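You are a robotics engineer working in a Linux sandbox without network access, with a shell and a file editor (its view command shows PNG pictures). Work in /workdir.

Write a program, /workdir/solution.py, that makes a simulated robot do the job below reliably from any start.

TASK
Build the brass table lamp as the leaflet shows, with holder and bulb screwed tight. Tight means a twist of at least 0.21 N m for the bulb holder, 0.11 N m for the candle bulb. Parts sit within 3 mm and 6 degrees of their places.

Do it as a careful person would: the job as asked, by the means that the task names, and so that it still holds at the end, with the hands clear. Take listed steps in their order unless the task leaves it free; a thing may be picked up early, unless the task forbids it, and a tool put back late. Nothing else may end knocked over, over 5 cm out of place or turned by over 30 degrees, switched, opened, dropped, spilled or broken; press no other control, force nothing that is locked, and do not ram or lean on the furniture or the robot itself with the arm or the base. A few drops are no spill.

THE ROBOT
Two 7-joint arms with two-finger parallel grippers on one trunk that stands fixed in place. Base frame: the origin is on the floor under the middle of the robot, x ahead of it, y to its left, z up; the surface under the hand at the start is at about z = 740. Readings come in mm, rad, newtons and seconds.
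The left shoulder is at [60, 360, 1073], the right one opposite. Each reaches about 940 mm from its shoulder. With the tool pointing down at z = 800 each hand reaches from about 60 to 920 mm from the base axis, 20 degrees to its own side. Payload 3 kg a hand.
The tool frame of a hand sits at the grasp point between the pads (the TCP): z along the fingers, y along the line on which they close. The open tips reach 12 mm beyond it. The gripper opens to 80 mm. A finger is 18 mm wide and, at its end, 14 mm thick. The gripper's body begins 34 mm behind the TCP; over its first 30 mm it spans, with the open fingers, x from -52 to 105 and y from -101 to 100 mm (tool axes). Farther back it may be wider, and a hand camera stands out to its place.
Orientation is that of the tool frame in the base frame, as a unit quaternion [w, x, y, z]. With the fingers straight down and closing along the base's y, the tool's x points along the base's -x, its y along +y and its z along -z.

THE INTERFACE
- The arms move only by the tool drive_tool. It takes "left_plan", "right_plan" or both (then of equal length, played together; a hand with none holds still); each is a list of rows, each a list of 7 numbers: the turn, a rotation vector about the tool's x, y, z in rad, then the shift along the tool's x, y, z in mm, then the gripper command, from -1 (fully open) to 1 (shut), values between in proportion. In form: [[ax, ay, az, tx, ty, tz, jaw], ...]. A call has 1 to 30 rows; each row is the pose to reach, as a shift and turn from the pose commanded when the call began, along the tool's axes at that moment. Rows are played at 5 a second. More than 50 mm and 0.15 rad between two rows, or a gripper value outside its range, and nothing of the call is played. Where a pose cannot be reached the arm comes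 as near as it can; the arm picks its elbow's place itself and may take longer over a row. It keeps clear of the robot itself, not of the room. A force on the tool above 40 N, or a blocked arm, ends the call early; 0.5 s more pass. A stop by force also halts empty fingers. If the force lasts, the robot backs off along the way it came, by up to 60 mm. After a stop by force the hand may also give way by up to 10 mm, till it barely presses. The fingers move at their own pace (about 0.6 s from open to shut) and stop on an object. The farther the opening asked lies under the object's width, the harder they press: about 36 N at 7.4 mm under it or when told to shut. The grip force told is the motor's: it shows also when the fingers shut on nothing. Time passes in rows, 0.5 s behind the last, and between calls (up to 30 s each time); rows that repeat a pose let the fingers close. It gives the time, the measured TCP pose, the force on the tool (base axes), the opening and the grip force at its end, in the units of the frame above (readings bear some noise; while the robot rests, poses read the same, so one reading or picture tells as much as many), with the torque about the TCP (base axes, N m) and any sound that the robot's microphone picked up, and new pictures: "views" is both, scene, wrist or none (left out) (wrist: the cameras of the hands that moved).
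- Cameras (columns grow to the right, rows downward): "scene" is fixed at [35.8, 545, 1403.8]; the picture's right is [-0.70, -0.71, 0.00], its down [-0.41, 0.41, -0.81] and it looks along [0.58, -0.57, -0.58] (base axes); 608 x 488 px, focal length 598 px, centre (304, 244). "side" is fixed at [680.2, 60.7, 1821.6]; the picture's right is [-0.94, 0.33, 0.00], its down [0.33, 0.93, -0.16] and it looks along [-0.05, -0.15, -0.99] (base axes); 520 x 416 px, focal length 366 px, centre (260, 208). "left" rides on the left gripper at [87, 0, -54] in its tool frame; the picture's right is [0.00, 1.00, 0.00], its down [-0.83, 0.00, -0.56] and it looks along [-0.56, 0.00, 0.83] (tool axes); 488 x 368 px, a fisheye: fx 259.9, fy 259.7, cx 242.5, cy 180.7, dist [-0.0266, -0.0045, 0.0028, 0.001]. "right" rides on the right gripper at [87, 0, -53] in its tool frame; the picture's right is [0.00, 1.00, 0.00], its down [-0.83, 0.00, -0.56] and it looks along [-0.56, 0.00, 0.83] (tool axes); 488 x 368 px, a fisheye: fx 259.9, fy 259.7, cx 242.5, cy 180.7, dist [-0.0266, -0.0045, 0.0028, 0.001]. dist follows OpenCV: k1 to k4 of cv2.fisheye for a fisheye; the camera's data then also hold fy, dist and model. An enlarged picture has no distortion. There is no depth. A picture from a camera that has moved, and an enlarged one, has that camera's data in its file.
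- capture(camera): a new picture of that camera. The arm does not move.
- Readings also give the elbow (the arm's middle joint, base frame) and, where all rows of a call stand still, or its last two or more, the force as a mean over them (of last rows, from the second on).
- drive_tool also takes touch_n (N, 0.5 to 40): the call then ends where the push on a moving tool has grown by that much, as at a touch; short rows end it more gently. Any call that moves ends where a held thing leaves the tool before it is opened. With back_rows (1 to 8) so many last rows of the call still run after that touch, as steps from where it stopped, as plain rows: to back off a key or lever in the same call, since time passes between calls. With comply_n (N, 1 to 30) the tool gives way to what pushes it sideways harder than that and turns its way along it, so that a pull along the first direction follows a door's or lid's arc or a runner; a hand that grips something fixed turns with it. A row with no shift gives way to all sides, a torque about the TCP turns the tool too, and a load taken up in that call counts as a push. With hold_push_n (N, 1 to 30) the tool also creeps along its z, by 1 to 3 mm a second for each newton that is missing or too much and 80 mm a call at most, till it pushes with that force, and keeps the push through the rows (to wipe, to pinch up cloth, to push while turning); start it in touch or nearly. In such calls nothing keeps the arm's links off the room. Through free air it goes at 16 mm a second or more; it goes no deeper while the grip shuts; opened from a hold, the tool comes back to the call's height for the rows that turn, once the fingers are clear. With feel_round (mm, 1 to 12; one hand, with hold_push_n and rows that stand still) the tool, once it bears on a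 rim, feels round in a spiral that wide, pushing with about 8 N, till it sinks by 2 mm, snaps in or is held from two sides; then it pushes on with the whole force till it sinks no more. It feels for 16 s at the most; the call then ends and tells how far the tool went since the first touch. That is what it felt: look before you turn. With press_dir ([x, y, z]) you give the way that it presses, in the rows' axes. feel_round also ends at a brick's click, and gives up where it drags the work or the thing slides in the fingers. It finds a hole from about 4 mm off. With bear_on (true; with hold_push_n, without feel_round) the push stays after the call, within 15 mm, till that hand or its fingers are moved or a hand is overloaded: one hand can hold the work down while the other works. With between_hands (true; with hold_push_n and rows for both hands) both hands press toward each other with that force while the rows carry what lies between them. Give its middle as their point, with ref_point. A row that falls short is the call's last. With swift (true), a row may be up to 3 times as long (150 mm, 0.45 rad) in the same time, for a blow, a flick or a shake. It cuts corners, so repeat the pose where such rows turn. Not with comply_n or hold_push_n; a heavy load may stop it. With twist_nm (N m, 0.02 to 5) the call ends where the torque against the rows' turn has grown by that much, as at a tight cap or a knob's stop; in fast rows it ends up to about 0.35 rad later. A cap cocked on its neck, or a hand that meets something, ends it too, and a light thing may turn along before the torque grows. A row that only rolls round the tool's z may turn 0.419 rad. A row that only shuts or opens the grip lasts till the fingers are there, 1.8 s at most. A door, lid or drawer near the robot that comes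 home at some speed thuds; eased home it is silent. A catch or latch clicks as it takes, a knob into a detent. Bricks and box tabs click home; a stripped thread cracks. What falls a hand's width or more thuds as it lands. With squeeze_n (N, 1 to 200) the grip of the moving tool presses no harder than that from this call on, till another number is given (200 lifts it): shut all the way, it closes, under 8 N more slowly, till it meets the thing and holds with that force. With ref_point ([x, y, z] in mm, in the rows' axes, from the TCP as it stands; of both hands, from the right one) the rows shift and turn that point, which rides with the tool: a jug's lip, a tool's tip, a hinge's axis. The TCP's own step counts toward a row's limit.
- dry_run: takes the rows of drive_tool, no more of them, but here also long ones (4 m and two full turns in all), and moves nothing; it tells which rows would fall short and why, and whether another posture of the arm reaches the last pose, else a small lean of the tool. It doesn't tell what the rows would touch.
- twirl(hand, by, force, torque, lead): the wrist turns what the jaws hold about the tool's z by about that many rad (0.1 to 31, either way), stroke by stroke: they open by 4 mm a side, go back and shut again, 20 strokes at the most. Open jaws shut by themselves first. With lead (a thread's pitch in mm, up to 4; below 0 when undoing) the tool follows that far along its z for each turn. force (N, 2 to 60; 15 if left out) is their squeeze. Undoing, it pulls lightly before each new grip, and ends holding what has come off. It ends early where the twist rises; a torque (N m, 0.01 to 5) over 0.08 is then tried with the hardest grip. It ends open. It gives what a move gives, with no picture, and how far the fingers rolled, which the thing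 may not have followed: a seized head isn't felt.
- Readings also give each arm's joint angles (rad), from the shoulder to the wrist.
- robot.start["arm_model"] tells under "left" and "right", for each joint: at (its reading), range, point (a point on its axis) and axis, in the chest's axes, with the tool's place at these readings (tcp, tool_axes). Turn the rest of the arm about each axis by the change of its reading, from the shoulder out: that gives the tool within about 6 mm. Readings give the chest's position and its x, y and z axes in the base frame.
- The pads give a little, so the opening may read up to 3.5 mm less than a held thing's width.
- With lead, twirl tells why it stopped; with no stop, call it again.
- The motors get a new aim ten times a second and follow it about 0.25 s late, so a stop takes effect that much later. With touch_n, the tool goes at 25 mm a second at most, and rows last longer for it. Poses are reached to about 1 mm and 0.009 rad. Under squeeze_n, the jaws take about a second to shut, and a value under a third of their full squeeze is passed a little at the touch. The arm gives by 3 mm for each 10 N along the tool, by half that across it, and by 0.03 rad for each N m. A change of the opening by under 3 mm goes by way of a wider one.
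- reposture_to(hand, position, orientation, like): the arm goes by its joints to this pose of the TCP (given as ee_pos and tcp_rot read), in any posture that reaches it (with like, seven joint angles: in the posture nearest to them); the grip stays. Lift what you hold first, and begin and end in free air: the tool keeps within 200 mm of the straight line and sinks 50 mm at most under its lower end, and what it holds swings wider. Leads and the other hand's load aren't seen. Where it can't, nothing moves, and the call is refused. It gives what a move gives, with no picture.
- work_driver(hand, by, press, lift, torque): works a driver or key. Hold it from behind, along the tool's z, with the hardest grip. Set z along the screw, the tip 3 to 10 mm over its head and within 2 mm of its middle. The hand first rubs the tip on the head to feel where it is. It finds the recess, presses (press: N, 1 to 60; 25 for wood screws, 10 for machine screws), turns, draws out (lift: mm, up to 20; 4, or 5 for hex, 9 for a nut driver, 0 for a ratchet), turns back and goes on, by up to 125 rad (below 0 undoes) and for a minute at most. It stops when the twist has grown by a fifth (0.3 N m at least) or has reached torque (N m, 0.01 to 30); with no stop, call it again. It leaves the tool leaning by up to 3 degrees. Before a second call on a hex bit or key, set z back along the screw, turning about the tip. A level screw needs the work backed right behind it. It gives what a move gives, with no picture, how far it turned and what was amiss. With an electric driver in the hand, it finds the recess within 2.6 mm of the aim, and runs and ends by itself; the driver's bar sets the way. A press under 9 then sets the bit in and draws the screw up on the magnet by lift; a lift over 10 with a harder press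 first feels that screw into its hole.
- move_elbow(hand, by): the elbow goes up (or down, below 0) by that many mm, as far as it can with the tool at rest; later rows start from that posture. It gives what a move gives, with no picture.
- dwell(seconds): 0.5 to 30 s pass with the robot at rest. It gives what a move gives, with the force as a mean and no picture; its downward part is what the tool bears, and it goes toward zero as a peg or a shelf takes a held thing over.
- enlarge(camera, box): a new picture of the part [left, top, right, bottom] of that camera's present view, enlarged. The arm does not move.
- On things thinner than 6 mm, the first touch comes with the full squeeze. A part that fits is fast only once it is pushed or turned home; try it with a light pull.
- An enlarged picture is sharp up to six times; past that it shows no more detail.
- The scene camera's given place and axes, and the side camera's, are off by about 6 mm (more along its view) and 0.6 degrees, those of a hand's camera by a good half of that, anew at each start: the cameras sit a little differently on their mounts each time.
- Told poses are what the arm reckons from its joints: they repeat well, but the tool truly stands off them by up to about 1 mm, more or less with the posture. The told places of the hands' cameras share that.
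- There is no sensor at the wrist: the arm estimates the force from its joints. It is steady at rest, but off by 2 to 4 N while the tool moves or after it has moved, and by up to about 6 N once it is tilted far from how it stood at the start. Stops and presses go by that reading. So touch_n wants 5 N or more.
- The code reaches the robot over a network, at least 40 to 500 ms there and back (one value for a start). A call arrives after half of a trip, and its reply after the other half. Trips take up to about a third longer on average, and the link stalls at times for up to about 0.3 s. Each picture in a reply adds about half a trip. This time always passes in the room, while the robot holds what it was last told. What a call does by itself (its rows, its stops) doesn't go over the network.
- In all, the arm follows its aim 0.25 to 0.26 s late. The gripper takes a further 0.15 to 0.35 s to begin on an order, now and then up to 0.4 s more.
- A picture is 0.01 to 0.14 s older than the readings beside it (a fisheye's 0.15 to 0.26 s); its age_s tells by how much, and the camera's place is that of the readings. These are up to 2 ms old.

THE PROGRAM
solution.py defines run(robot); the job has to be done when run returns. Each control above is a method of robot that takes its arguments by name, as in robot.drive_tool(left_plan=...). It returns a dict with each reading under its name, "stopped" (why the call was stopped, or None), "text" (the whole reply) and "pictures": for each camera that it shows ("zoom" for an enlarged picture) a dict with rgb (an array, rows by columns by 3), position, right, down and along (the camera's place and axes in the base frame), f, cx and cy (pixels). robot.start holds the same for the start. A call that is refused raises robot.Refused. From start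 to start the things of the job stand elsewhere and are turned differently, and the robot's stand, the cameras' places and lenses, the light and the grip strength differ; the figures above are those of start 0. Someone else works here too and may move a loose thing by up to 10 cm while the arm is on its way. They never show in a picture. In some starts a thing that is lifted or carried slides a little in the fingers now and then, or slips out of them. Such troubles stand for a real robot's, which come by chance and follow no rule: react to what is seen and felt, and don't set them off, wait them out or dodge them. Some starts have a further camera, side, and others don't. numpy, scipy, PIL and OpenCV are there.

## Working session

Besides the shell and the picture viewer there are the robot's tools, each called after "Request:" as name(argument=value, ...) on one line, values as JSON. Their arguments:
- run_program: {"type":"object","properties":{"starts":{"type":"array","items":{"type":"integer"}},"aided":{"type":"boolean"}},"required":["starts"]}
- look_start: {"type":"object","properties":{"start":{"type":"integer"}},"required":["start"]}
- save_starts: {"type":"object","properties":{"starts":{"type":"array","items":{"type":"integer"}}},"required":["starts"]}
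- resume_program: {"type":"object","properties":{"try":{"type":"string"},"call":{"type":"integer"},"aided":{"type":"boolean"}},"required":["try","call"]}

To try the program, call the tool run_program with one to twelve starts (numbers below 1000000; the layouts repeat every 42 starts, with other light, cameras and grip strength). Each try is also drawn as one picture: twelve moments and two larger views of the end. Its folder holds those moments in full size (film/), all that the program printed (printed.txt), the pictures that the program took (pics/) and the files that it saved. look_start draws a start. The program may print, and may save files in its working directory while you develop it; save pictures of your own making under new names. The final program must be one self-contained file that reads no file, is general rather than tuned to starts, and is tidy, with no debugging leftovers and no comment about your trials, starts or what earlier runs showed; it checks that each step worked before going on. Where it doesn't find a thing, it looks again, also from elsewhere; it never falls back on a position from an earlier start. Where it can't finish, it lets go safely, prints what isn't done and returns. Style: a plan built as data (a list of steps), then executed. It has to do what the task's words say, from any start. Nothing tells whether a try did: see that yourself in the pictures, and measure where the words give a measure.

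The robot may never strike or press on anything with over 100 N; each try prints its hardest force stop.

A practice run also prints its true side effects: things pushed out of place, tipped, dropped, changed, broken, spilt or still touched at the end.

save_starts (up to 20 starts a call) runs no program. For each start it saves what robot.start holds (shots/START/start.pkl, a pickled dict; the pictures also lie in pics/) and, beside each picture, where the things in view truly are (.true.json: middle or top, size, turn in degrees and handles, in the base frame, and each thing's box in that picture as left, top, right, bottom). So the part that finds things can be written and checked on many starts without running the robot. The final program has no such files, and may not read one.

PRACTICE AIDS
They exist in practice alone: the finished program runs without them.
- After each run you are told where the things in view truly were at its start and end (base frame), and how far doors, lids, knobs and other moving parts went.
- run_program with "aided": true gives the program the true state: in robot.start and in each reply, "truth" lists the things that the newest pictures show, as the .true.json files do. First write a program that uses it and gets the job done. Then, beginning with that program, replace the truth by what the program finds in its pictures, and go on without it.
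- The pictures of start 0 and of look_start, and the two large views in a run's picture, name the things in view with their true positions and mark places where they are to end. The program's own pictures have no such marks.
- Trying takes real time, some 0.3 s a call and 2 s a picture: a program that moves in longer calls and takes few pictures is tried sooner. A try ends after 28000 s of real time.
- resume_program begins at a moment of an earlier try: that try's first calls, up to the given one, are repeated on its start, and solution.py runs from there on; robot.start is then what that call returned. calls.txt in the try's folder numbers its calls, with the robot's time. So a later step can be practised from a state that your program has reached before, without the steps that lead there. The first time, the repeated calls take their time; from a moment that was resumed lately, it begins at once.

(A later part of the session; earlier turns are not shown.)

```bash
cd /workdir/dev/src; cat 00_head.py 10_geom.py 15_things.py 20_view.py
```

```text
"""Build the brass table lamp: stack the parts on the foot's rod, screw holder and bulb tight,
and put chimney and shade on.

The hand cameras find every thing by its colour and by fitting its known shape to the pictures'
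edges. Grips and paths are chosen against a model of what stands on the worktop. PLAN, at the end
of the file, lists the steps.

Lengths are in mm and, unless said otherwise, in the robot's base frame.
"""
import heapq
from collections import namedtuple
from contextlib import suppress
from dataclasses import dataclass, replace
from functools import cached_property, lru_cache
from itertools import product

import cv2
import numpy as np
from scipy.optimize import least_squares
from scipy.spatial import ConvexHull, cKDTree
from scipy.spatial.transform import Rotation

X, Y, Z = np.eye(3)

# The worktop
TABLE = 740.0
BOARD = 10.0
WORKTOP = ((230, -800), (1100, 800))    # the bounds within which the table's edges are looked for

# The arm, and the gripper as boxes (x, x, y, y, z, z) in the tool's frame
UPPER_ARM, FOREARM, WRIST_OFFSET, HAND_LENGTH = 326.6, 392.8, 88.0, 207.0
PALM = (-28, 28, -102, 102, -105, -34)
GRIPPER = [(-32, 32, -102, 102, -105, -34), (-52, -28, -20, 20, -80, -44),
           (68, 106, -15, 15, -88, -46), (25, 75, -8, 8, -100, -65)]
STAND_OFF = 28.0        # how far from a part the fingers pause to take aim

# Pictures
FAINT_EDGE = 8.0
RECOGNISED = 0.36                                   # least score of a thing where it should be
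IDENTIFIED = 0.42                                   # and of a loose part, wherever it is
COARSE = (20, 15, 12, 9, 6, 4, 3, 2, 2)             # reaches of the search for edges, step by step
ROUGH = (4, 3, 2, 1.5, 1)
FINE = (2, 1.5, 1, 0.7, 0.5, 0.4, 0.3, 0.3)
SURVEY = ((470, 380, 20), (470, 130, 20), (640, 130, 10), (640, 380, 10))   # camera x, y and tool pitch

# Mean and spread of log(red / green), log(blue / green) and log(green), against the table's grey
COLOURS = {
    "grey": ((0.00, 0.00, -0.08), (0.020, 0.020, 0.20)),
    "wood": ((0.25, -0.32, 0.00), (0.040, 0.050, 0.18)),
    "brass": ((0.25, -0.85, 0.05), (0.060, 0.200, 0.45)),
    "green": ((-0.45, -0.32, -0.45), (0.180, 0.100, 0.30)),
    "white": ((0.035, -0.05, 0.42), (0.025, 0.030, 0.18)),
    "brown": ((0.27, -0.20, -0.75), (0.070, 0.090, 0.35)),
    "black": ((0.06, -0.06, -1.25), (0.070, 0.090, 0.40)),
    "glass": ((0.06, -0.13, -0.08), (0.035, 0.040, 0.20)),
    "purple": ((0.48, 0.45, -1.00), (0.120, 0.160, 0.25)),
}


# --------------------------------------------------------------------------- geometry

def unit(v):
    v = np.asarray(v, float)
    return v / np.sqrt((v * v).sum(-1, keepdims=True) + 1e-24)


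def turn(rotvec):
    return cv2.Rodrigues(np.asarray(rotvec, float))[0]


def rotvec(matrix):
    return Rotation.from_matrix(matrix).as_rotvec()


def angle(a, b):
    """Angle between two directions in degrees."""
    return float(np.degrees(np.arccos(np.clip(unit(a) @ unit(b), -1, 1))))


def heading(degrees):
    return np.array([np.cos(np.radians(degrees)), np.sin(np.radians(degrees)), 0.0])


def tilted(degrees, yaw):
    """The direction that leans so far from straight up, toward a yaw."""
    return np.sin(np.radians(degrees)) * heading(yaw) + np.cos(np.radians(degrees)) * Z


def swing(a, b):
    """The smallest rotation that takes direction a to direction b."""
    axis = np.cross(a, b)
    if np.linalg.norm(axis) < 1e-9:
        axis = np.cross(a, X if abs(a[0]) < 0.9 else Y)
    return turn(unit(axis) * np.radians(angle(a, b)))


def box_distance(points, boxes):
    """Distance from each point to the nearest of some boxes."""
    boxes = np.asarray(boxes)
    outside = np.maximum(np.maximum(boxes[:, ::2] - points[:, None], points[:, None] - boxes[:, 1::2]), 0)
    return np.sqrt((outside ** 2).sum(-1).min(-1))


def box_depth(boxes, pose):
    """How far some boxes that are given in a frame reach below its origin."""
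    boxes = np.asarray(boxes)
    return -np.minimum(boxes[:, ::2] * pose.R[2], boxes[:, 1::2] * pose.R[2]).sum(1).min()


def finger_boxes(gap):
    boxes = []
    for x, inner, outer, back, front in ((9.5, 0, 14, -7, 12), (11, 3, 22, -20, -7), (12, 9, 27, -34, -20)):
        boxes += [(-x, x, gap / 2 + inner, gap / 2 + outer, back, front),
                  (-x, x, -gap / 2 - outer, -gap / 2 - inner, back, front)]
    return boxes


@dataclass(frozen=True, eq=False)
class Pose:
    """A frame: its origin and its axes (columns) in some other frame."""
    p: np.ndarray
    R: np.ndarray

    @staticmethod
    def along(point, axis):
        """The frame at a point with its z along an axis and its y level."""
        z = unit(axis)
        y = unit(np.cross(Z, z)) if np.hypot(*z[:2]) > 1e-9 else Y
        return Pose(np.asarray(point, float), np.column_stack([np.cross(y, z), y, z]))

    @property
    def axis(self):
        return self.R[:, 2]

    def __mul__(self, other):
        return Pose(self.p + self.R @ other.p, self.R @ other.R)

    def inverse(self):
        return Pose(-self.R.T @ self.p, self.R.T)

    def outward(self, points):
        return np.asarray(points) @ self.R.T + self.p

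    def inward(self, points):
        return (np.asarray(points) - self.p) @ self.R

    def shifted(self, by):
        return Pose(self.p + by, self.R)

    def rolled(self, degrees):
        """Turned about its own z."""
        return Pose(self.p, self.R @ turn(Z * np.radians(degrees)))


class Solid:
    """A solid of revolution about z, given by its closed (r, z) profile, outside to the right."""

    def __init__(self, profile):
        self.profile = np.array(profile, float)
        self.run = np.roll(self.profile, -1, 0) - self.profile
        self.normal = unit(self.run[:, ::-1] * [1, -1])
        self.radius, self.height = self.profile.max(0)
        self.middle = Z * self.height / 2
        corners = np.vstack([self.profile, [[0, 0], [0, self.height]]])
        self.hull = corners[ConvexHull(corners).vertices]
        self.reversible = all((r, self.height - z) in profile for r, z in profile)

    def rings(self, profile, spacing):
        out = []
        for r, z in profile:
            a = np.linspace(0, 2 * np.pi, int(2 * np.pi * r / spacing) + 1, endpoint=False)
            out.append(np.c_[r * np.cos(a), r * np.sin(a), np.full(len(a), z)])
        return np.vstack(out)

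    @cached_property
    def corners(self):
        return self.rings(self.hull, self.radius / 4)

    def surface(self, spacing):
        """Points that cover the surface."""
        line = [p + d * t for p, d in zip(self.profile, self.run)
                for t in np.linspace(0, 1, int(np.linalg.norm(d) / spacing) + 1, endpoint=False)]
        return self.rings(line, min(spacing, self.radius / 4))

    @cached_property
    def skin(self):
        return self.surface(6)

    def flipped(self, pose):
        """The same place, end for end."""
        return Pose.along(pose.outward(2 * self.middle), -pose.axis)

    def depth(self, axis):
        """How far the solid reaches below its origin when its axis points this way."""
        r, z = self.profile.T
        return float(np.max(r * np.hypot(*axis[:2]) - z * axis[2]))

    def resting(self, axis, place, floor):
        """The pose with this axis, the middle over a place and the lowest point on a floor."""
        origin = np.asarray(place) - axis * self.height / 2
        return Pose.along([*origin[:2], floor + self.depth(axis)], axis)

    @cached_property
    def tipping_tilt(self):
        """The tilt, in degrees, from which it no longer falls back onto its base."""
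        return angle(self.hull[self.hull[:, 1] == 0, 0].max() * X + self.middle, Z)

    @cached_property
    def lying_tilts(self):
        """The tilts, in degrees, at which it can lie on its side, the most level first."""
        sides = np.roll(self.hull, -1, 0) - self.hull
        tilts = [angle(dz * X + dr * Z, Z) for corner, (dr, dz) in zip(self.hull, sides)
                 if dz > 12 and 0 < (self.middle[::2] - corner) @ (dr, dz) < dr * dr + dz * dz]
        return sorted(tilts, key=lambda tilt: abs(tilt - 90))

    def stances(self, place):
        """The ways in which it may stand or lie at a place, on the table or on a board."""
        axes = [Z, -Z] + [tilted(tilt, yaw) for tilt in self.lying_tilts for yaw in range(0, 360, 15)]
        return [self.resting(axis, place, TABLE + BOARD / 2) for axis in axes]

    def edges(self, eye):
        """Points and tangents of the contours and creases that are seen from the eye."""
        rho, bearing = np.hypot(*eye[:2]), np.arctan2(eye[1], eye[0])
        spacing = np.clip(self.radius / 8, 1.5, 5)
        points, tangents, outs = [], [], []
        for i, (r, z) in enumerate(self.profile):
            before, after = self.normal[i - 1], self.normal[i]
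            if r > 1 and (before @ after < 0.999):
                a = np.linspace(0, 2 * np.pi, max(int(2 * np.pi * r / spacing), 20), endpoint=False)
                toward = np.c_[rho * np.cos(a - bearing) - r, np.full(len(a), eye[2] - z)]
                fronts = (toward @ before > 0).astype(int) + (toward @ after > 0)
                sharp = before @ after < 0.9
                a = a[(fronts == 1) | (sharp & (fronts == 2))]
                radial = np.c_[np.cos(a), np.sin(a), 0 * a]
                points.append(radial * r + Z * z)
                tangents.append(np.cross(Z, radial))
                out = unit(before + after)
                outs.append(radial * out[0] + Z * out[1])
            dr, dz = self.run[i]
            grazing = after[0] * r + after[1] * (z - eye[2])
            if r + dr / 2 > 1 and abs(grazing) < abs(after[0]) * rho:
                count = int(np.hypot(dr, dz) / spacing + 0.5)
                t = ((np.arange(count) + 0.5) / max(count, 1))[:, None]
                for side in (-1, 1):
                    a = bearing + side * np.arccos(grazing / (after[0] * rho))
                    radial = np.array([np.cos(a), np.sin(a), 0])
                    points.append(radial * (r + dr * t) + Z * (z + dz * t))
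                    tangents.append(np.tile(unit(radial * dr + Z * dz), (count, 1)))
                    outs.append(np.tile(radial * after[0] + Z * after[1], (count, 1)))
        points, tangents, outs = map(np.vstack, (points, tangents, outs))
        seen = ~self.hides(points + 0.15 * outs, eye)
        return points[seen], tangents[seen]

    def hides(self, points, eye):
        """Whether the surface lies between each point and the eye."""
        ray = eye - points
        nr, nz = self.normal.T
        level = (self.normal * self.profile).sum(1) - np.outer(points[:, 2], nz)
        slope = np.outer(ray[:, 2], nz)
        a = np.outer((ray[:, :2] ** 2).sum(1), nr ** 2) - slope ** 2
        b = np.outer((ray[:, :2] * points[:, :2]).sum(1), nr ** 2) + level * slope
        c = np.outer((points[:, :2] ** 2).sum(1), nr ** 2) - level ** 2
        square = np.where(np.abs(nr) < 1e-9, 0, b * b - a * c)
        hit = np.zeros(len(points), bool)
        for side in (-1, 1):
            t = (-b + side * np.sqrt(np.maximum(square, 0))) / np.where(np.abs(a) < 1e-12, 1e-12, a)
            at = points[:, None] + t[..., None] * ray[:, None]
            offset = np.stack([np.hypot(at[..., 0], at[..., 1]), at[..., 2]], -1) - self.profile
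            along = (offset * self.run).sum(-1) / (self.run ** 2).sum(-1)
            on = np.abs((offset * self.normal).sum(-1)) < 0.01
            hit |= ((square >= 0) & (t > 0) & (t < 1) & on & (along >= 0) & (along <= 1)).any(1)
        return hit


class Upright(Solid):
    """A solid that always stands on the table."""

    def stances(self, place):
        return [self.resting(Z, place, TABLE)]


class Sheet:
    """A thing that is known by one flat four-sided face, with pegs (x, y, radius, top) on it."""

    def __init__(self, corners, pegs=()):
        self.corners = np.array(corners, float)
        self.pegs = pegs
        self.middle = self.corners.mean(0)
        self.radius = np.linalg.norm(self.corners - self.middle, axis=1).max()
        self.height = self.corners[:, 2].max()

    @cached_property
    def skin(self):
        a, b, _, d = self.corners
        u, v = (np.linspace(0, 1, int(np.linalg.norm(end - a) / 6) + 1) for end in (b, d))
        face = (a + u[:, None, None] * (b - a) + v[None, :, None] * (d - a)).reshape(-1, 3)
        pegs = [heading(around) * r + [x, y, z] for x, y, r, top in self.pegs
                for around in range(0, 360, 30) for z in (top, top - 6)]
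        return np.vstack([face, *pegs])

    def stances(self, place):
        turns = [turn(Z * np.radians(yaw)) for yaw in range(-42, 43, 6)]
        return [Pose(np.r_[(place - R @ self.middle)[:2], TABLE], R) for R in turns]

    def edges(self, eye):
        run = np.roll(self.corners, -1, 0) - self.corners
        t = np.linspace(0.03, 0.97, 30)[:, None, None]
        return (self.corners + t * run).reshape(-1, 3), np.tile(unit(run), (30, 1))


# --------------------------------------------------------------------------- the things

@dataclass(frozen=True, eq=False)
class Thing:
    name: str
    colour: str
    shape: object
    holds: tuple = ()       # heights and widths at which it can be gripped, the best first
    squeeze: float = 35.0


def ring(*outside):
    """A solid with the bore for the rod, which is chamfered at its lower end."""
    return Solid([(5.3, 0), *outside, (4.5, outside[-1][1]), (4.5, 0.8)])


def board(x, y, *pegs):
    return Sheet([(-x, -y, BOARD), (x, -y, BOARD), (x, y, BOARD), (-x, y, BOARD)], pegs)


ROD_RADIUS, ROD_TOP = 3.75, 161.0

FOOT = Thing("foot", "brass", Upright([
    (0, 1.5), (61, 1.5), (61, 9.65), (51.85, 12.2), (49.25, 17.05), (29.85, 20.9), (28.05, 24),
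    (ROD_RADIUS, 24), (ROD_RADIUS, ROD_TOP - 2), (3, ROD_TOP), (0, ROD_TOP)]))
COLLAR = Thing("collar", "brass", ring((24, 0), (23.5, 9.5), (13.9, 14.8), (13, 22)), ((20, 27), (6, 48)))
COLUMN = Thing("column", "green", ring((14.85, 0), (12.9, 56)), ((46, 27), (36, 27.5), (24, 28.5), (12, 29)))
BEAD = Thing("bead", "white", ring((11, 0), (17.9, 6.5), (17.9, 19.5), (11, 26)), ((13, 36), (10, 36), (16, 36)))
SLEEVE = Thing("sleeve", "brown", ring((11, 0), (11, 20)), ((12, 22), (8, 22), (16, 22), (4, 22)))
CUP = Thing("cup", "brass", ring((28.7, 0), (29, 15), (27.7, 15), (26.4, 4)), ((9, 58), (5, 57.6)))
HOLDER = Thing("bulb holder", "black", Solid([
    (4.8, 0), (13.8, 0), (14.75, 1.1), (15.05, 38), (14.1, 40), (8.6, 40), (7.3, 38.7), (7, 24),
    (0, 24), (0, 12), (4.3, 12), (4.3, 0.6)]), ((30, 30), (22, 30), (10, 29.5)))
BULB = Thing("bulb", "white", Solid([
    (0, 0), (4.6, 0), (6.8, 3.8), (6.8, 15.8), (10.5, 16), (16.4, 29), (16.4, 46.2), (5, 68.2),
    (3.8, 70), (0, 70)]), ((38, 33), (33, 33), (43, 33)), squeeze=20.0)
CHIMNEY = Thing("chimney", "glass", Solid([(22, 0), (25, 0), (25, 112), (22, 112)]),
                ((98, 50), (80, 50), (56, 50), (32, 50), (14, 50)), squeeze=20.0)
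SHADE = Thing("shade", "purple", Solid([
    (0, 0), (65.9, 0), (64.5, 3.8), (31.9, 72.7), (12, 72.7), (8, 77), (8.1, 92.3), (6.7, 94), (0, 94)]),
    ((86, 16), (89, 16), (91, 16)))
LEAFLET = Thing("leaflet", "white", Sheet([(0, -210, 0), (193, -210, 265), (193, 210, 265), (0, 210, 0)]))
PARTS_BOARD = Thing("parts board", "wood", board(
    123.5, 107, (-87, -67.5, 14, 28), (-87, -1, 4, 22), (-83.5, 66, 4, 22)))
PEG_BOARD = Thing("peg board", "wood", board(79, 84, *[(x, y, 4, 22) for x in (-45, 40) for y in (-40, 50)]))

PARTS = (SHADE, CHIMNEY, COLUMN, BULB, BEAD, CUP, COLLAR, HOLDER, SLEEVE)   # the plainest to see first
RINGS = (COLLAR, COLUMN, BEAD, SLEEVE, CUP)
BOARDS = (PARTS_BOARD, PEG_BOARD)


# --------------------------------------------------------------------------- pictures

@dataclass
class Camera:
    mount: Pose                 # its place in the tool's frame
    grey: np.ndarray = None     # the colour in which it shows the table


class View:
    """One picture of a hand camera, with the tool's pose when it was taken."""

    def __init__(self, picture, source, tool, gap):
        self.rgb = picture["rgb"]
        self.source, self.tool, self.gap = source, tool, gap
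        self.focal = np.array([picture["f"], picture.get("fy", picture["f"])])
        self.centre = np.array([picture["cx"], picture["cy"]])
        self.dist = picture.get("dist")
        self.levels = [self.rgb.astype(np.float32)]

    @property
    def camera(self):
        return self.tool * self.source.mount

    def project(self, points):
        q = self.camera.inward(points)
        if self.dist is None:
            return q[..., :2] / np.maximum(q[..., 2:], 1) * self.focal + self.centre
        r = np.maximum(np.linalg.norm(q[..., :2], axis=-1, keepdims=True), 1e-9)
        theta = np.arctan2(r, q[..., 2:])
        bent = theta * (1 + sum(k * theta ** (2 * i + 2) for i, k in enumerate(self.dist)))
        return q[..., :2] / r * bent * self.focal + self.centre

    def rays(self, pixels):
        """Directions, in the base frame, in which these pixels look."""
        q = (pixels - self.centre) / self.focal
        if self.dist is None:
            return unit(np.concatenate([q, np.ones_like(q[..., :1])], -1)) @ self.camera.R.T
        theta = bent = np.maximum(np.linalg.norm(q, axis=-1, keepdims=True), 1e-9)
        for _ in range(4):
            theta = bent / (1 + sum(k * theta ** (2 * i + 2) for i, k in enumerate(self.dist)))
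        return np.concatenate([q / bent * np.sin(theta), np.cos(theta)], -1) @ self.camera.R.T

    def scale(self, point):
        """Pixels per millimetre at a point."""
        offset = point - self.camera.p
        across = unit(np.cross(offset, self.camera.R[:, 1]))
        return float(np.linalg.norm(self.project(point + across) - self.project(point)))

    @cached_property
    def depth(self):
        """For each pixel, how far away the hand itself is (infinite where it does not show)."""
        rows, columns = np.indices(self.rgb.shape[:2])
        pixels = np.stack([columns, rows], -1)[::2, ::2] + 1.0
        rays = self.rays(pixels) @ self.tool.R + 1e-9
        depth = np.full(rays.shape[:2], np.inf, np.float32)
        for box in finger_boxes(self.gap) + [PALM]:
            low, high = ((np.array(box[end::2]) - self.source.mount.p) / rays for end in (0, 1))
            enter, leave = np.minimum(low, high).max(-1), np.maximum(low, high).min(-1)
            depth = np.where((enter < leave) & (enter > 0), np.minimum(depth, enter), depth)
        if self.dist is not None:
            depth[np.linalg.norm(pixels - self.centre, axis=-1) > 255] = 0
        return cv2.erode(depth[rows // 2, columns // 2], np.ones((5, 5)))

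    def sees(self, points, pixels):
        """Whether points fall inside the picture, clear of the hand."""
        height, width = self.rgb.shape[:2]
        inside = ((pixels > 2) & (pixels < [width - 3, height - 3])).all(-1)
        u, v = np.clip(pixels, 0, [width - 1, height - 1]).astype(int).T
        return inside & (self.depth[v, u] > np.linalg.norm(points - self.camera.p, axis=-1) + 8)

    def sample(self, pixels, step):
        """Colours at these places, from a copy of the picture that suits steps of this length."""
        level = int(np.clip(np.round(np.log2(max(step, 1))), 0, 4))
        while len(self.levels) <= level:
            self.levels.append(cv2.pyrDown(self.levels[-1]))
        at = ((pixels - 0.5) / 2 ** level).astype(np.float32)
        return cv2.remap(self.levels[level], at, None, cv2.INTER_LINEAR, borderMode=cv2.BORDER_REPLICATE)

    @cached_property
    def colours(self):
        """For each colour, how likely each pixel is to show it."""
        smooth = cv2.GaussianBlur(self.levels[0], (0, 0), 1.5 if self.dist is None else 0.8)
        red, green, blue = np.moveaxis(np.log((smooth + 4) / (self.source.grey + 4)), -1, 0)
        tint = np.stack([red - green, blue - green, green], -1)
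        odds = {name: (1 + (((tint - mean) / spread) ** 2).sum(-1) / 5) ** -4 / np.prod(spread)
                for name, (mean, spread) in COLOURS.items()}
        total = sum(odds.values())
        odds["black"] += 0.7 * odds["brown"]        # glossy black mirrors the wood under it
        return {name: (odd / total).astype(np.float32) for name, odd in odds.items()}

    def shows(self, colour, points):
        """Per point: evidence for the colour (-1 to 1), and whether the point is in sight (0 to 1)."""
        at = (self.project(points) - 0.5).astype(np.float32)
        clear = np.isinf(self.depth).astype(np.float32)
        return [cv2.remap(layer, at, None, cv2.INTER_LINEAR)
                for layer in (clear * (2 * self.colours[colour] - 1), clear)]


@dataclass
class Match:
    """Model edge points against the edges of one picture."""
    points: np.ndarray      # base frame
    pulls: np.ndarray       # base-frame directions, square to the edge and to the line of sight
    misses: np.ndarray      # mm from each point to its edge, along its pull
    weights: np.ndarray     # 0 to 1: how clear that edge is


def match_edges(view, shape, pose, reach, screens=()):
    """Look for an edge within about `reach` mm of each edge point of a shape at a pose."""
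    eye = view.camera.p
    points, tangents = shape.edges(pose.inward(eye))
    points, tangents = pose.outward(points), tangents @ pose.R.T
    seen = view.sees(points, view.project(points))
    for solid, place in screens:
        seen &= ~solid.hides(place.inward(points), place.inward(eye))
    if seen.sum() < 5:
        return Match(np.zeros((0, 3)), np.zeros((0, 3)), np.zeros(0), np.zeros(0))
    points, tangents = points[seen], tangents[seen]
    pixels = view.project(points)
    pulls = unit(np.cross(tangents, points - eye))
    along = unit(view.project(points + 0.1 * tangents) - pixels)
    across = along[:, ::-1] * [1, -1]
    gain = ((view.project(points + 0.1 * pulls) - pixels) * across).sum(1) * 10
    step = max(reach * np.median(np.abs(gain)) / 3, 0.7)
    steps = np.arange(-9, 10) * step
    line = pixels[:, None] + steps[None, :, None] * across[:, None]
    strips = np.stack([view.sample(line + k * max(step, 1.5) * along[:, None], step) for k in (-1, 0, 1)])
    light = np.sqrt((strips.mean((0, 2, 3)) + 20) / 120)[:, None]
    normal = np.linalg.norm(strips[:, :, 2:].mean(0) - strips[:, :, :-2].mean(0), axis=-1)
    skew = np.linalg.norm(strips[2] - strips[0], axis=-1)[:, 1:-1]
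    edge = np.maximum(normal - 0.6 * skew, 0) / light
    edge = np.maximum(edge - np.percentile(edge, 35, axis=1, keepdims=True), 0)
    steps = steps[1:-1]
    near = edge * np.exp(-0.5 * (steps / (3 * step)) ** 2)
    index = np.arange(len(steps))
    peak = near.argmax(1)
    bump = edge ** 2 * np.exp(-0.5 * ((index - peak[:, None]) / 1.5) ** 2) + 1e-9
    misses = (bump * steps).sum(1) / bump.sum(1) / gain
    strength = near.max(1) ** 2
    return Match(points, pulls, misses, strength / (strength + FAINT_EDGE ** 2))


@dataclass
class Fit:
    pose: Pose
    score: float            # the share of the shape's edges that the pictures bear out


def fit_pose(views, shape, pose, reaches, slack, screens=()):
    """Move a shape onto its edges in the pictures, in steps that reach less and less far.

    `slack` is a function of the pose. It gives rows and values of further linear conditions on
    the step (shift of the middle in mm, turn about it in rad). Since the arm's readings are a
    little off, each view may see the shape shifted somewhat.
    """
    shifts = np.zeros((len(views), 3))
    size = 6 + shifts.size
    damping = np.r_[[0.05] * 3, [0.05 * shape.radius] * 3, [1.5] * shifts.size]
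    for reach in reaches:
        middle = pose.outward(shape.middle)
        rows, values = slack(pose)
        rows = [np.diag(damping), np.pad(rows, ((0, 0), (0, shifts.size)))]
        values = [-damping * np.r_[np.zeros(6), shifts.ravel()], values]
        hits = []
        for i, view in enumerate(views):
            match = match_edges(view, shape, pose.shifted(shifts[i]), reach, screens)
            block = np.zeros((len(match.points), size))
            block[:, :3] = block[:, 6 + 3 * i:9 + 3 * i] = match.pulls
            block[:, 3:6] = np.cross(match.points - middle, match.pulls)
            weight = np.sqrt(match.weights / (1 + (match.misses / (0.6 * reach)) ** 2))
            rows.append(block * weight[:, None])
            values.append(match.misses * weight)
            hits.extend(match.weights * np.exp(-(match.misses / reach) ** 2))
        step = np.linalg.lstsq(np.vstack(rows), np.concatenate(values), rcond=None)[0]
        R = turn(step[3:6]) @ pose.R
        pose = Pose(middle + step[:3] - R @ shape.middle, R)
        shifts += step[6:].reshape(-1, 3)
    return Fit(pose, sum(hits) / (len(hits) + 5))


def free(pose):
    return np.zeros((0, 6)), np.zeros(0)


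def standing(height, firmness=30.0):
    """Conditions for a thing that stands level with its origin at a height."""
    def slack(pose):
        rows = np.diag([0, 0, firmness, 3000, 3000, 0])
        return rows, rows @ np.r_[0, 0, height - pose.p[2], np.cross(pose.axis, Z)]
    return slack


def fit_mount(views, poses):
    """The camera's true place on the hand, from where each view sees the same upright thing."""
    told = views[0].source.mount
    seen = [view.camera.inverse() * pose for view, pose in zip(views, poses)]

    def mount(x):
        return Pose(told.p + x[:3], turn(x[3:6]) @ told.R)

    def misfit(x):
        placed = [view.tool * mount(x) * pose for view, pose in zip(views, seen)]
        return np.concatenate([0.13 * x[:3], 65 * x[3:6]]
                              + [np.r_[pose.p - [*x[6:], TABLE], 130 * pose.axis[:2]] for pose in placed])

    return mount(least_squares(misfit, np.r_[np.zeros(6), poses[0].p[:2]], loss="soft_l1").x)
```

```bash
cd /workdir/dev/src; cat 30_find.py
```

```text
# --------------------------------------------------------------------------- finding things

def level_grid(xs, ys, z):
    return np.stack(np.meshgrid(xs, ys, [z], indexing="ij"), -1)[:, :, 0]


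def table_grey(views):
    """The colour of the bare table: that of the paler half of the worktop's middle."""
    points = level_grid(np.arange(250, 800, 10.0), np.arange(-500, 500, 10.0), TABLE).reshape(-1, 3)
    colours = np.vstack([view.sample(view.project(points)[None], 1)[0][view.sees(points, view.project(points))]
                         for view in views])
    saturation = np.ptp(colours, axis=1) / (colours.max(1) + 1)
    return np.median(colours[saturation < np.median(saturation) + 0.03], axis=0)


def worktop_grid(z):
    return level_grid(*(np.arange(low, high, 4.0) for low, high in zip(*WORKTOP)), z)


def table_bounds(views):
    """The table's corners of least and of greatest x and y, from the edges that run along it."""
    grid = worktop_grid(TABLE)
    xs, ys = grid[:, 0, 0], grid[0, :, 1]
    steps, sight = 0.0, 1.0
    for view in views:
        seen = cv2.erode(view.shows("grey", grid)[1], np.ones((5, 5))) > 0.99
        tone = np.log(view.sample(view.project(grid), 1) + 4)
        steps += seen * np.linalg.norm([cv2.Sobel(tone, -1, 0, 1), cv2.Sobel(tone, -1, 1, 0)], axis=-1)
        sight += seen
    ahead, across = steps / sight
    near = xs[(xs < 360) & (np.median(ahead[:, np.abs(ys) < 450], axis=1) > 0.5)]
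    sides = ys[(np.abs(ys) > 500) & (np.median(across[(xs > 400) & (xs < 900)], axis=0) > 0.8)]
    return (np.array([near.max(initial=xs[0]), sides[sides < 0].max(initial=ys[0])]),
            np.array([xs[-1], sides[sides > 0].min(initial=ys[-1])]))


def within(bounds, points, margin):
    return ((points[..., :2] > bounds[0] + margin) & (points[..., :2] < bounds[1] - margin)).all(-1)


def colour_spots(views, thing, allowed, count):
    """Allowed places where a patch of the thing's colour and rough size shows."""
    size = thing.shape.radius / 4.0
    grid = worktop_grid(TABLE + min(thing.shape.middle[2], 35))
    evidence, sight = np.sum([view.shows(thing.colour, grid) for view in views], axis=0)
    share = allowed(grid) * (evidence + sight) / (2 * sight + 0.5)
    patch = cv2.GaussianBlur(share, (0, 0), 0.4 * size) - 0.7 * cv2.GaussianBlur(share, (0, 0), 1.2 * size)
    patch *= allowed(grid)
    spots = []
    while len(spots) < count and patch.max() > 0.05:
        spots.append(grid[np.unravel_index(patch.argmax(), patch.shape)])
        patch[np.linalg.norm(grid - spots[-1], axis=-1) < thing.shape.radius + 10] = 0
    return spots


def match_outline(views, thing, poses, span):
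    """Slide each pose by up to `span` mm to where the thing's outline holds its colour best.

    The fits come best first; a score of 1 means that colour throughout and none of it around.
    """
    shape = thing.shape
    step = float(np.clip(shape.radius / 14, 1.4, 6))
    slide, half = int(span / step), int((1.3 * shape.radius + 0.7 * shape.height) / step) + 4
    centre = np.mean([pose.outward(shape.middle) for pose in poses], axis=0)
    ticks = np.arange(-slide - half, slide + half + 1) * step
    grid = level_grid(centre[0] + ticks, centre[1] + ticks, centre[2])
    layers = [(view.camera.p, *view.shows(thing.colour, grid)) for view in views]
    fits = []
    for pose in poses:
        corners = pose.outward(shape.corners)
        scores, weight = np.zeros((2 * slide + 1,) * 2), 0.1
        for eye, evidence, sight in layers:
            cast = eye + (corners - eye) * (centre[2] - eye[2]) / np.minimum(corners[:, 2:] - eye[2], -20)
            outline = cv2.convexHull(((cast - centre)[:, 1::-1] / step + half).astype(np.float32))
            inside = np.zeros((2 * half + 1,) * 2, np.float32)
            cv2.fillConvexPoly(inside, np.round(outline * 16).astype(np.int32), 1, shift=4)
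            around = cv2.dilate(inside, cv2.getStructuringElement(cv2.MORPH_ELLIPSE, (7, 7))) - inside
            kernel = inside / (inside.sum() + 1) - around / (around.sum() + 1)
            seen = (np.abs(kernel) * sight[slide:len(ticks) - slide, slide:len(ticks) - slide]).sum()
            if seen > 0.4:
                scores += cv2.matchTemplate(evidence, kernel, cv2.TM_CCORR)
                weight += seen
        best = np.unravel_index(scores.argmax(), scores.shape)
        fits.append(Fit(pose.shifted(np.r_[(np.array(best) - slide) * step, 0]), scores.max() / weight))
    return sorted(fits, key=lambda fit: -fit.score)


def sightings(views, thing, allowed):
    """Likely poses of a thing anywhere on the worktop, best first."""
    fits = []
    for spot in colour_spots(views, thing, allowed, 6):
        fit = match_outline(views, thing, thing.shape.stances(spot)[::2], 15 + 0.6 * thing.shape.radius)[0]
        again = thing.shape.stances(fit.pose.outward(thing.shape.middle))
        fits.append(match_outline(views, thing, again, 6 + 0.15 * thing.shape.radius)[0])
    return sorted(fits, key=lambda fit: -fit.score)


def fit_sheet(views, shape, sighted):
    """The best fit of a flat thing to its edges, from starts all round some sighted poses."""
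    shifts = 0.25 * shape.radius * np.array(list(product((0, -1, 1), (0, -1, 1), [0])))
    starts = sighted + [start for pose in sighted for shift in shifts
                        for start in shape.stances(pose.outward(shape.middle) + shift)[5:10:2]]
    best = Fit(sighted[0], 0)
    for start in starts:
        if best.score < 0.6:
            best = max(best, fit_pose(views, shape, start, COARSE, standing(TABLE)), key=lambda fit: fit.score)
    return best


def supported(shape):
    """Conditions for a part whose lowest point is about at the height of table and boards."""
    def slack(pose):
        lowest = pose.p[2] - shape.depth(pose.axis)
        return np.array([[0, 0, 0.1, 0, 0, 0]]), np.array([0.1 * (TABLE + BOARD / 2 - lowest)])
    return slack


def polish(views, shape, pose, slack, screens=()):
    """The best fit near a pose. Jolts shake it loose from edges that merely run near the right ones."""
    best = fit_pose(views, shape, pose, FINE, slack, screens)
    sight = pose.p - views[0].camera.p
    size = np.clip(shape.radius / 20, 0.7, 2)
    for jolt in np.random.default_rng(0).normal(size=(12, 7)):
        R = turn(0.04 * jolt[:3]) @ best.pose.R
        middle = best.pose.outward(shape.middle) + size * jolt[3:6] + 0.02 * jolt[6] * sight
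        fit = fit_pose(views, shape, Pose(middle - R @ shape.middle, R), FINE, slack, screens)
        best = max(best, fit, key=lambda fit: fit.score)
    return best


def identify(views, thing, place, screens=()):
    """The pose of a part that close views show near a place, however it stands or lies."""
    shape, slack = thing.shape, supported(thing.shape)

    def judged(fit):
        return Fit(fit.pose, np.sqrt(fit.score * max(match_outline(views, thing, [fit.pose], 0)[0].score, 0)))

    leaning = [shape.resting(tilted(14, yaw), place, TABLE) for yaw in range(0, 360, 60)]
    ranked = match_outline(views, thing, shape.stances(place) + leaning, 25)
    poses = [fit.pose for fit in ranked if fit.score > ranked[0].score - 0.25 or abs(fit.pose.axis[2]) > 0.999]
    fits = [judged(fit_pose(views, shape, pose.shifted(floor * Z), ROUGH + FINE[3:6], slack, screens))
            for pose in poses for floor in (-BOARD / 2, BOARD / 2)]
    pose = max(fits, key=lambda fit: fit.score).pose
    fits = [polish(views, shape, either, slack, screens) for either in (pose, shape.flipped(pose))]
    fit = judged(max(fits, key=lambda fit: fit.score))
    axis = -fit.pose.axis if shape.reversible and fit.pose.axis[2] < -0.5 else fit.pose.axis
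    axis = Z if angle(axis, Z) < 3 else axis
    return Fit(Pose.along(fit.pose.outward(shape.middle) - axis * shape.middle[2], axis), fit.score)


def keeping(known):
    """Conditions for a part that has the height and the axis of a known pose."""
    def slack(pose):
        rows = np.diag([0, 0, 2, 300, 300, 300])
        return rows, rows @ np.r_[0, 0, known.p[2] - pose.p[2], np.cross(pose.axis, known.axis)]
    return slack


def fit_held(views, shape, expected, tool):
    """The pose of a part between the pads, which may have slid and swung from where it is expected."""
    across = tool.R[:, 1]

    def slack(pose):
        shift = expected.outward(shape.middle) - pose.outward(shape.middle)
        swung = np.cross(pose.axis, expected.axis)
        rows = np.diag([0.3] * 3 + [15] * 3)
        return rows, rows @ np.r_[shift, swung]

    starts = [Pose(tool.p + turn(across * swung) @ (expected.p - tool.p) - slid * Z, turn(across * swung) @ expected.R)
              for swung in (0, -0.15, 0.15) for slid in (0, 5)]
    fits = [fit_pose(views, shape, pose, ROUGH + FINE, slack) for pose in starts]
    return max(fits, key=lambda fit: fit.score)


def fit_mounted(views, shape, seat, screens):
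    """The pose of a part that should sit at a place on the lamp, but may have stuck higher up."""
    fit = fit_pose(views, shape, seat, ROUGH + FINE, free, screens)
    if fit.score > RECOGNISED + 0.1:
        return fit
    lifts = np.arange(0, max(TABLE + ROD_TOP - seat.p[2], 0) + 20, 6)
    fits = [fit_pose(views, shape, seat.shifted(lift * Z), (6,) + ROUGH + FINE, free, screens) for lift in lifts]
    return max(fit, *fits, key=lambda fit: fit.score)
```

```bash
cd /workdir/dev/src; cat 40_arms.py
```

```text
# --------------------------------------------------------------------------- the arms

class Trouble(Exception):
    """Something went otherwise than planned."""


class Link:
    """The robot, with its newest readings."""

    def __init__(self, robot):
        self.robot = robot
        self.readings = dict(robot.start)

    def call(self, control, **arguments):
        try:
            reply = getattr(self.robot, control)(**arguments)
        except self.robot.Refused as refusal:
            raise Trouble(f"{control} was refused: {refusal}") from refusal
        self.readings.update(reply)
        return reply


def pointing(yaw, direction=-Z):
    """Axes of a tool that points in a direction, with its camera looking toward a yaw."""
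    return swing(-Z, direction) @ turn(Z * np.radians(yaw)) @ np.diag([-1.0, 1.0, -1.0])


@dataclass(frozen=True, eq=False)
class Grip:
    part: Thing
    held: Pose              # the part's pose in the tool's frame
    width: float            # the part's width between the pads
    opening: float          # how far the fingers open to take it and to let it go
    cost: float

    @property
    def axial(self):
        """Whether the part's axis is that of the tool, so that the wrist can screw it."""
        return angle(self.held.axis, -Z) < 3.5 and np.linalg.norm(self.held.inward(np.zeros(3))[:2]) < 1.5


class Hand:
    """One arm with its gripper and its camera."""

    def __init__(self, link, name, side):
        self.link, self.name, self.side = link, name, side
        start = link.readings
        self.shoulder = np.add(start["chest position"], start["arm_model"][name]["point"][0])
        self.lens = start["pictures"][name]
        axes = Rotation.from_matrix(np.column_stack([self.lens[key] for key in ("right", "down", "along")]))
        self.camera = Camera(self.pose.inverse() * Pose(np.array(self.lens["position"]), axes.as_matrix()))
        self.rest = Pose(np.array([380.0, 440 * side, 1100]), pointing(0))
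        self.jaw = -1.0
        self.grip = None

    def reading(self, key):
        return np.array(self.link.readings[f"{self.name}_{key}"], float)

    @property
    def pose(self):
        return Pose(self.reading("ee_pos"), Rotation.from_quat(np.roll(self.reading("tcp_rot"), -1)).as_matrix())

    @property
    def gap(self):
        return float(self.reading("finger_gap"))

    # What the arm can do

    def easy_yaw(self, point):
        """The yaw at which the last joint is in the middle of its range, with the tool at a point."""
        x, y, _ = point - self.shoulder
        return np.degrees(np.arctan2(y, x)) - 45 * self.side

    def yaw(self, pose):
        """The tool's yaw, counted the way round that the last joint allows."""
        x, y, _ = swing(pose.axis, -Z) @ -pose.R[:, 0]
        easy = self.easy_yaw(pose.p)
        return easy + (np.degrees(np.arctan2(y, x)) - easy + 180) % 360 - 180

    def limb(self, pose):
        """Rough places of the last joint, the wrist and the elbow, with the tool at a pose."""
        last = pose.p - HAND_LENGTH * pose.axis
        hinge = unit(np.cross(Z, last - self.shoulder))
        slope = np.cross(hinge, Z) - 0.4 * Z
        wrist = last - WRIST_OFFSET * unit(slope - (slope @ pose.axis) * pose.axis)
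        span = np.linalg.norm(wrist - self.shoulder)
        toward = (wrist - self.shoulder) / span
        along = min((UPPER_ARM ** 2 - FOREARM ** 2 + span ** 2) / (2 * span), UPPER_ARM)
        elbow = self.shoulder + along * toward + np.sqrt(max(UPPER_ARM ** 2 - along ** 2, 0)) * unit(np.cross(toward, hinge))
        return last, wrist, elbow

    def balls(self, pose):
        """Centres and radii of balls that cover the arm behind the gripper, however its wrist swings."""
        last, wrist, elbow = self.limb(pose)
        wrists = [last + turn(swung * pose.axis) @ (wrist - last) for swung in (-0.9, 0, 0.9)]
        forearm = [wrist + t * (elbow - wrist) for t in (0.2, 0.4, 0.6)]
        centres = [pose.p - 125 * pose.axis, pose.p - 165 * pose.axis, last, *wrists, *forearm]
        return np.array(centres), np.array([58, 70, 58, 58, 58, 58, 70, 70, 70])

    def strain(self, pose):
        """How awkward a pose is for the arm; infinite if it is out of reach."""
        _, wrist, elbow = self.limb(pose)
        span = np.linalg.norm(wrist - self.shoulder)
        twist = abs(self.yaw(pose) - self.easy_yaw(pose.p))
        lean = angle(pose.axis, -Z)
        hinge = unit(np.cross(Z, wrist - self.shoulder))
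        bend = pose.axis @ np.cross(hinge, unit(wrist - elbow))
        straight = lean > 40 and (bend < 0 or np.hypot(bend, pose.axis @ hinge) < 0.45)
        if not 215 < span < UPPER_ARM + FOREARM - 6 or twist > 140 or straight:
            return np.inf
        return (twist / 120) ** 4 + np.exp((span - 700) / 15) + lean / 20 * max(0.6 - bend, 0)

    def way(self, start, end, step=40.0):
        """Poses that lead from one pose to another, at most a step apart."""
        yaws, axes = (self.yaw(start), self.yaw(end)), (start.axis, end.axis)
        turning = 1.15 * (abs(yaws[1] - yaws[0]) + angle(*axes))
        count = int(max(np.linalg.norm(end.p - start.p), 5 * turning) / step) + 1
        lean = rotvec(swing(*axes))
        return [Pose(start.p + t * (end.p - start.p), pointing(np.interp(t, (0, 1), yaws), turn(t * lean) @ axes[0]))
                for t in np.arange(1, count + 1) / count]

    def plan(self, poses):
        """The rows that lead through these poses, as the argument of a call."""
        back = self.pose.inverse()
        steps = [back * pose for pose in poses]
        return {f"{self.name}_plan": [np.r_[rotvec(step.R), step.p, self.jaw].tolist() for step in steps]}

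    def can_pass(self, stations):
        """Whether the robot itself finds these poses in reach, one after the other."""
        stations = [self.pose, *stations]
        poses = [pose for leg in zip(stations, stations[1:]) for pose in self.way(*leg, step=350)]
        return "every row is in reach" in self.link.call("dry_run", **self.plan(poses[:30]))["text"]

    # Moving

    def drive(self, poses, **options):
        """One call that leads through a few poses and lets the arm settle at the last."""
        reply = self.link.call("drive_tool", **self.plan(poses + poses[-1:] * 2), views="none", **options)
        self.check_grip()
        return reply

    def follow(self, poses, **options):
        """Drive through any number of poses. Tell whether nothing stopped the arm."""
        return not any(self.drive(poses[i:i + 20], **options)["stopped"] for i in range(0, len(poses), 20))

    def travel(self, poses):
        if not self.follow(poses) or np.linalg.norm(self.pose.p - poses[-1].p) > 5:
            raise Trouble(f"the {self.name} arm did not get through")

    def move(self, goal, step=25.0):
        self.travel(self.way(self.pose, goal, step))

    def settle(self, goal):
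        """Move to a pose close by, as exactly as the arm can."""
        for _ in range(5):
            self.move(goal, 10)
            if np.linalg.norm((self.pose.p - goal.p)[:2]) < 0.45:
                break

    def sink(self, goal):
        """Go down to a pose slowly, stopping at a touch. Tell how far short of it the tool ends."""
        direction = unit(goal.p - self.pose.p)
        self.follow(self.way(self.pose, goal, 5), touch_n=6)
        return (goal.p - self.pose.p) @ direction

    def feel_in(self):
        """Feel round for the hole or the pin that the held part has missed by a little."""
        self.drive([self.pose], hold_push_n=7, feel_round=4, press_dir=(-Z @ self.pose.R).tolist())

    # Gripping

    def holding_at(self, target):
        """The tool pose, turned as little as possible, in which the held part is at a target."""
        R = swing(self.pose.R @ self.grip.held.axis, target.axis) @ self.pose.R
        return Pose(target.p - R @ self.grip.held.p, R)

    def open(self, gap):
        self.grip, self.jaw = None, float(np.clip(1 - gap / 40, -1, 1))
        self.link.call("drive_tool", **self.plan([self.pose]), views="none")

    def shut(self, grip, force):
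        """Close the fingers on a part; they open again unless they find it as wide as it should be."""
        self.jaw = 1.0
        reply = self.link.call("drive_tool", **self.plan([self.pose] * 2), views="none", squeeze_n=force)
        if reply["stopped"] or not -5 < self.gap - grip.width < 3:
            self.open(grip.opening)
            raise Trouble(f"the fingers do not close properly on the {grip.part.name}")
        self.grip = grip

    def check_grip(self):
        if self.grip and self.gap < 0.5 * self.grip.width:
            part, self.grip = self.grip.part, None
            raise Trouble(f"the {part.name} is not in the fingers")

    # Screwing

    def twirl(self, by, lead, torque):
        """Spin a part along its thread, ending with the fingers open. Tell whether it has come home."""
        reply = self.link.call("twirl", hand=self.name, by=by, force=15, lead=lead, torque=torque)
        self.grip, self.jaw = None, 1 - self.gap / 40
        return "rose to the torque" in reply["text"]

    def nudge(self, degrees):
        """Turn the tool a little about its axis and read the twist against that."""
        self.drive([self.pose.rolled(degrees)])
        return self.reading("torque")[2]

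    def tighten(self, grip, degrees, enough):
        """Turn a part on in small steps, bearing down on it. Give the greatest twist that it has borne.

        The arm reads twists with an offset and with much noise: the offset is taken with the
        fingers open, and three readings in a row count as one.
        """
        self.move(Pose(self.pose.p, pointing(self.easy_yaw(self.pose.p) + 25, self.pose.axis)), 40)
        idle = np.mean([self.nudge(degrees) for _ in range(6)][2:])
        self.shut(grip, 200)
        self.move(self.pose.shifted(-2.5 * Z))
        twists, borne = [], 0.0
        while len(twists) < 12 and (borne < enough or len(twists) < 6):
            twists.append(self.nudge(degrees) - idle)
            borne = max(borne, sum(twists[-3:]) / 3)
        self.open(grip.opening)
        self.move(self.pose.shifted(2.5 * Z))
        return borne

    # Looking

    def view(self, picture):
        return View(picture, self.camera, self.pose, self.gap)

    def wide_view(self):
        return self.view(self.link.call("capture", camera=self.name)["pictures"][self.name])

    def close_view(self, points, margin):
        """An enlarged picture of these points, with a margin of some millimetres round them."""
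        lens = self.view(self.lens)
        pixels = lens.project(points)
        half = max(np.ptp(pixels, axis=0).max() / 2 + margin * lens.scale(points.mean(0)), 40)
        size = np.array(lens.rgb.shape[1::-1])
        half = min(half, size.min() / 2)
        centre = np.clip((pixels.min(0) + pixels.max(0)) / 2, half, size - half)
        box = np.r_[centre - half, centre + half].astype(int).tolist()
        return self.view(self.link.call("enlarge", camera=self.name, box=box)["pictures"]["zoom"])
```

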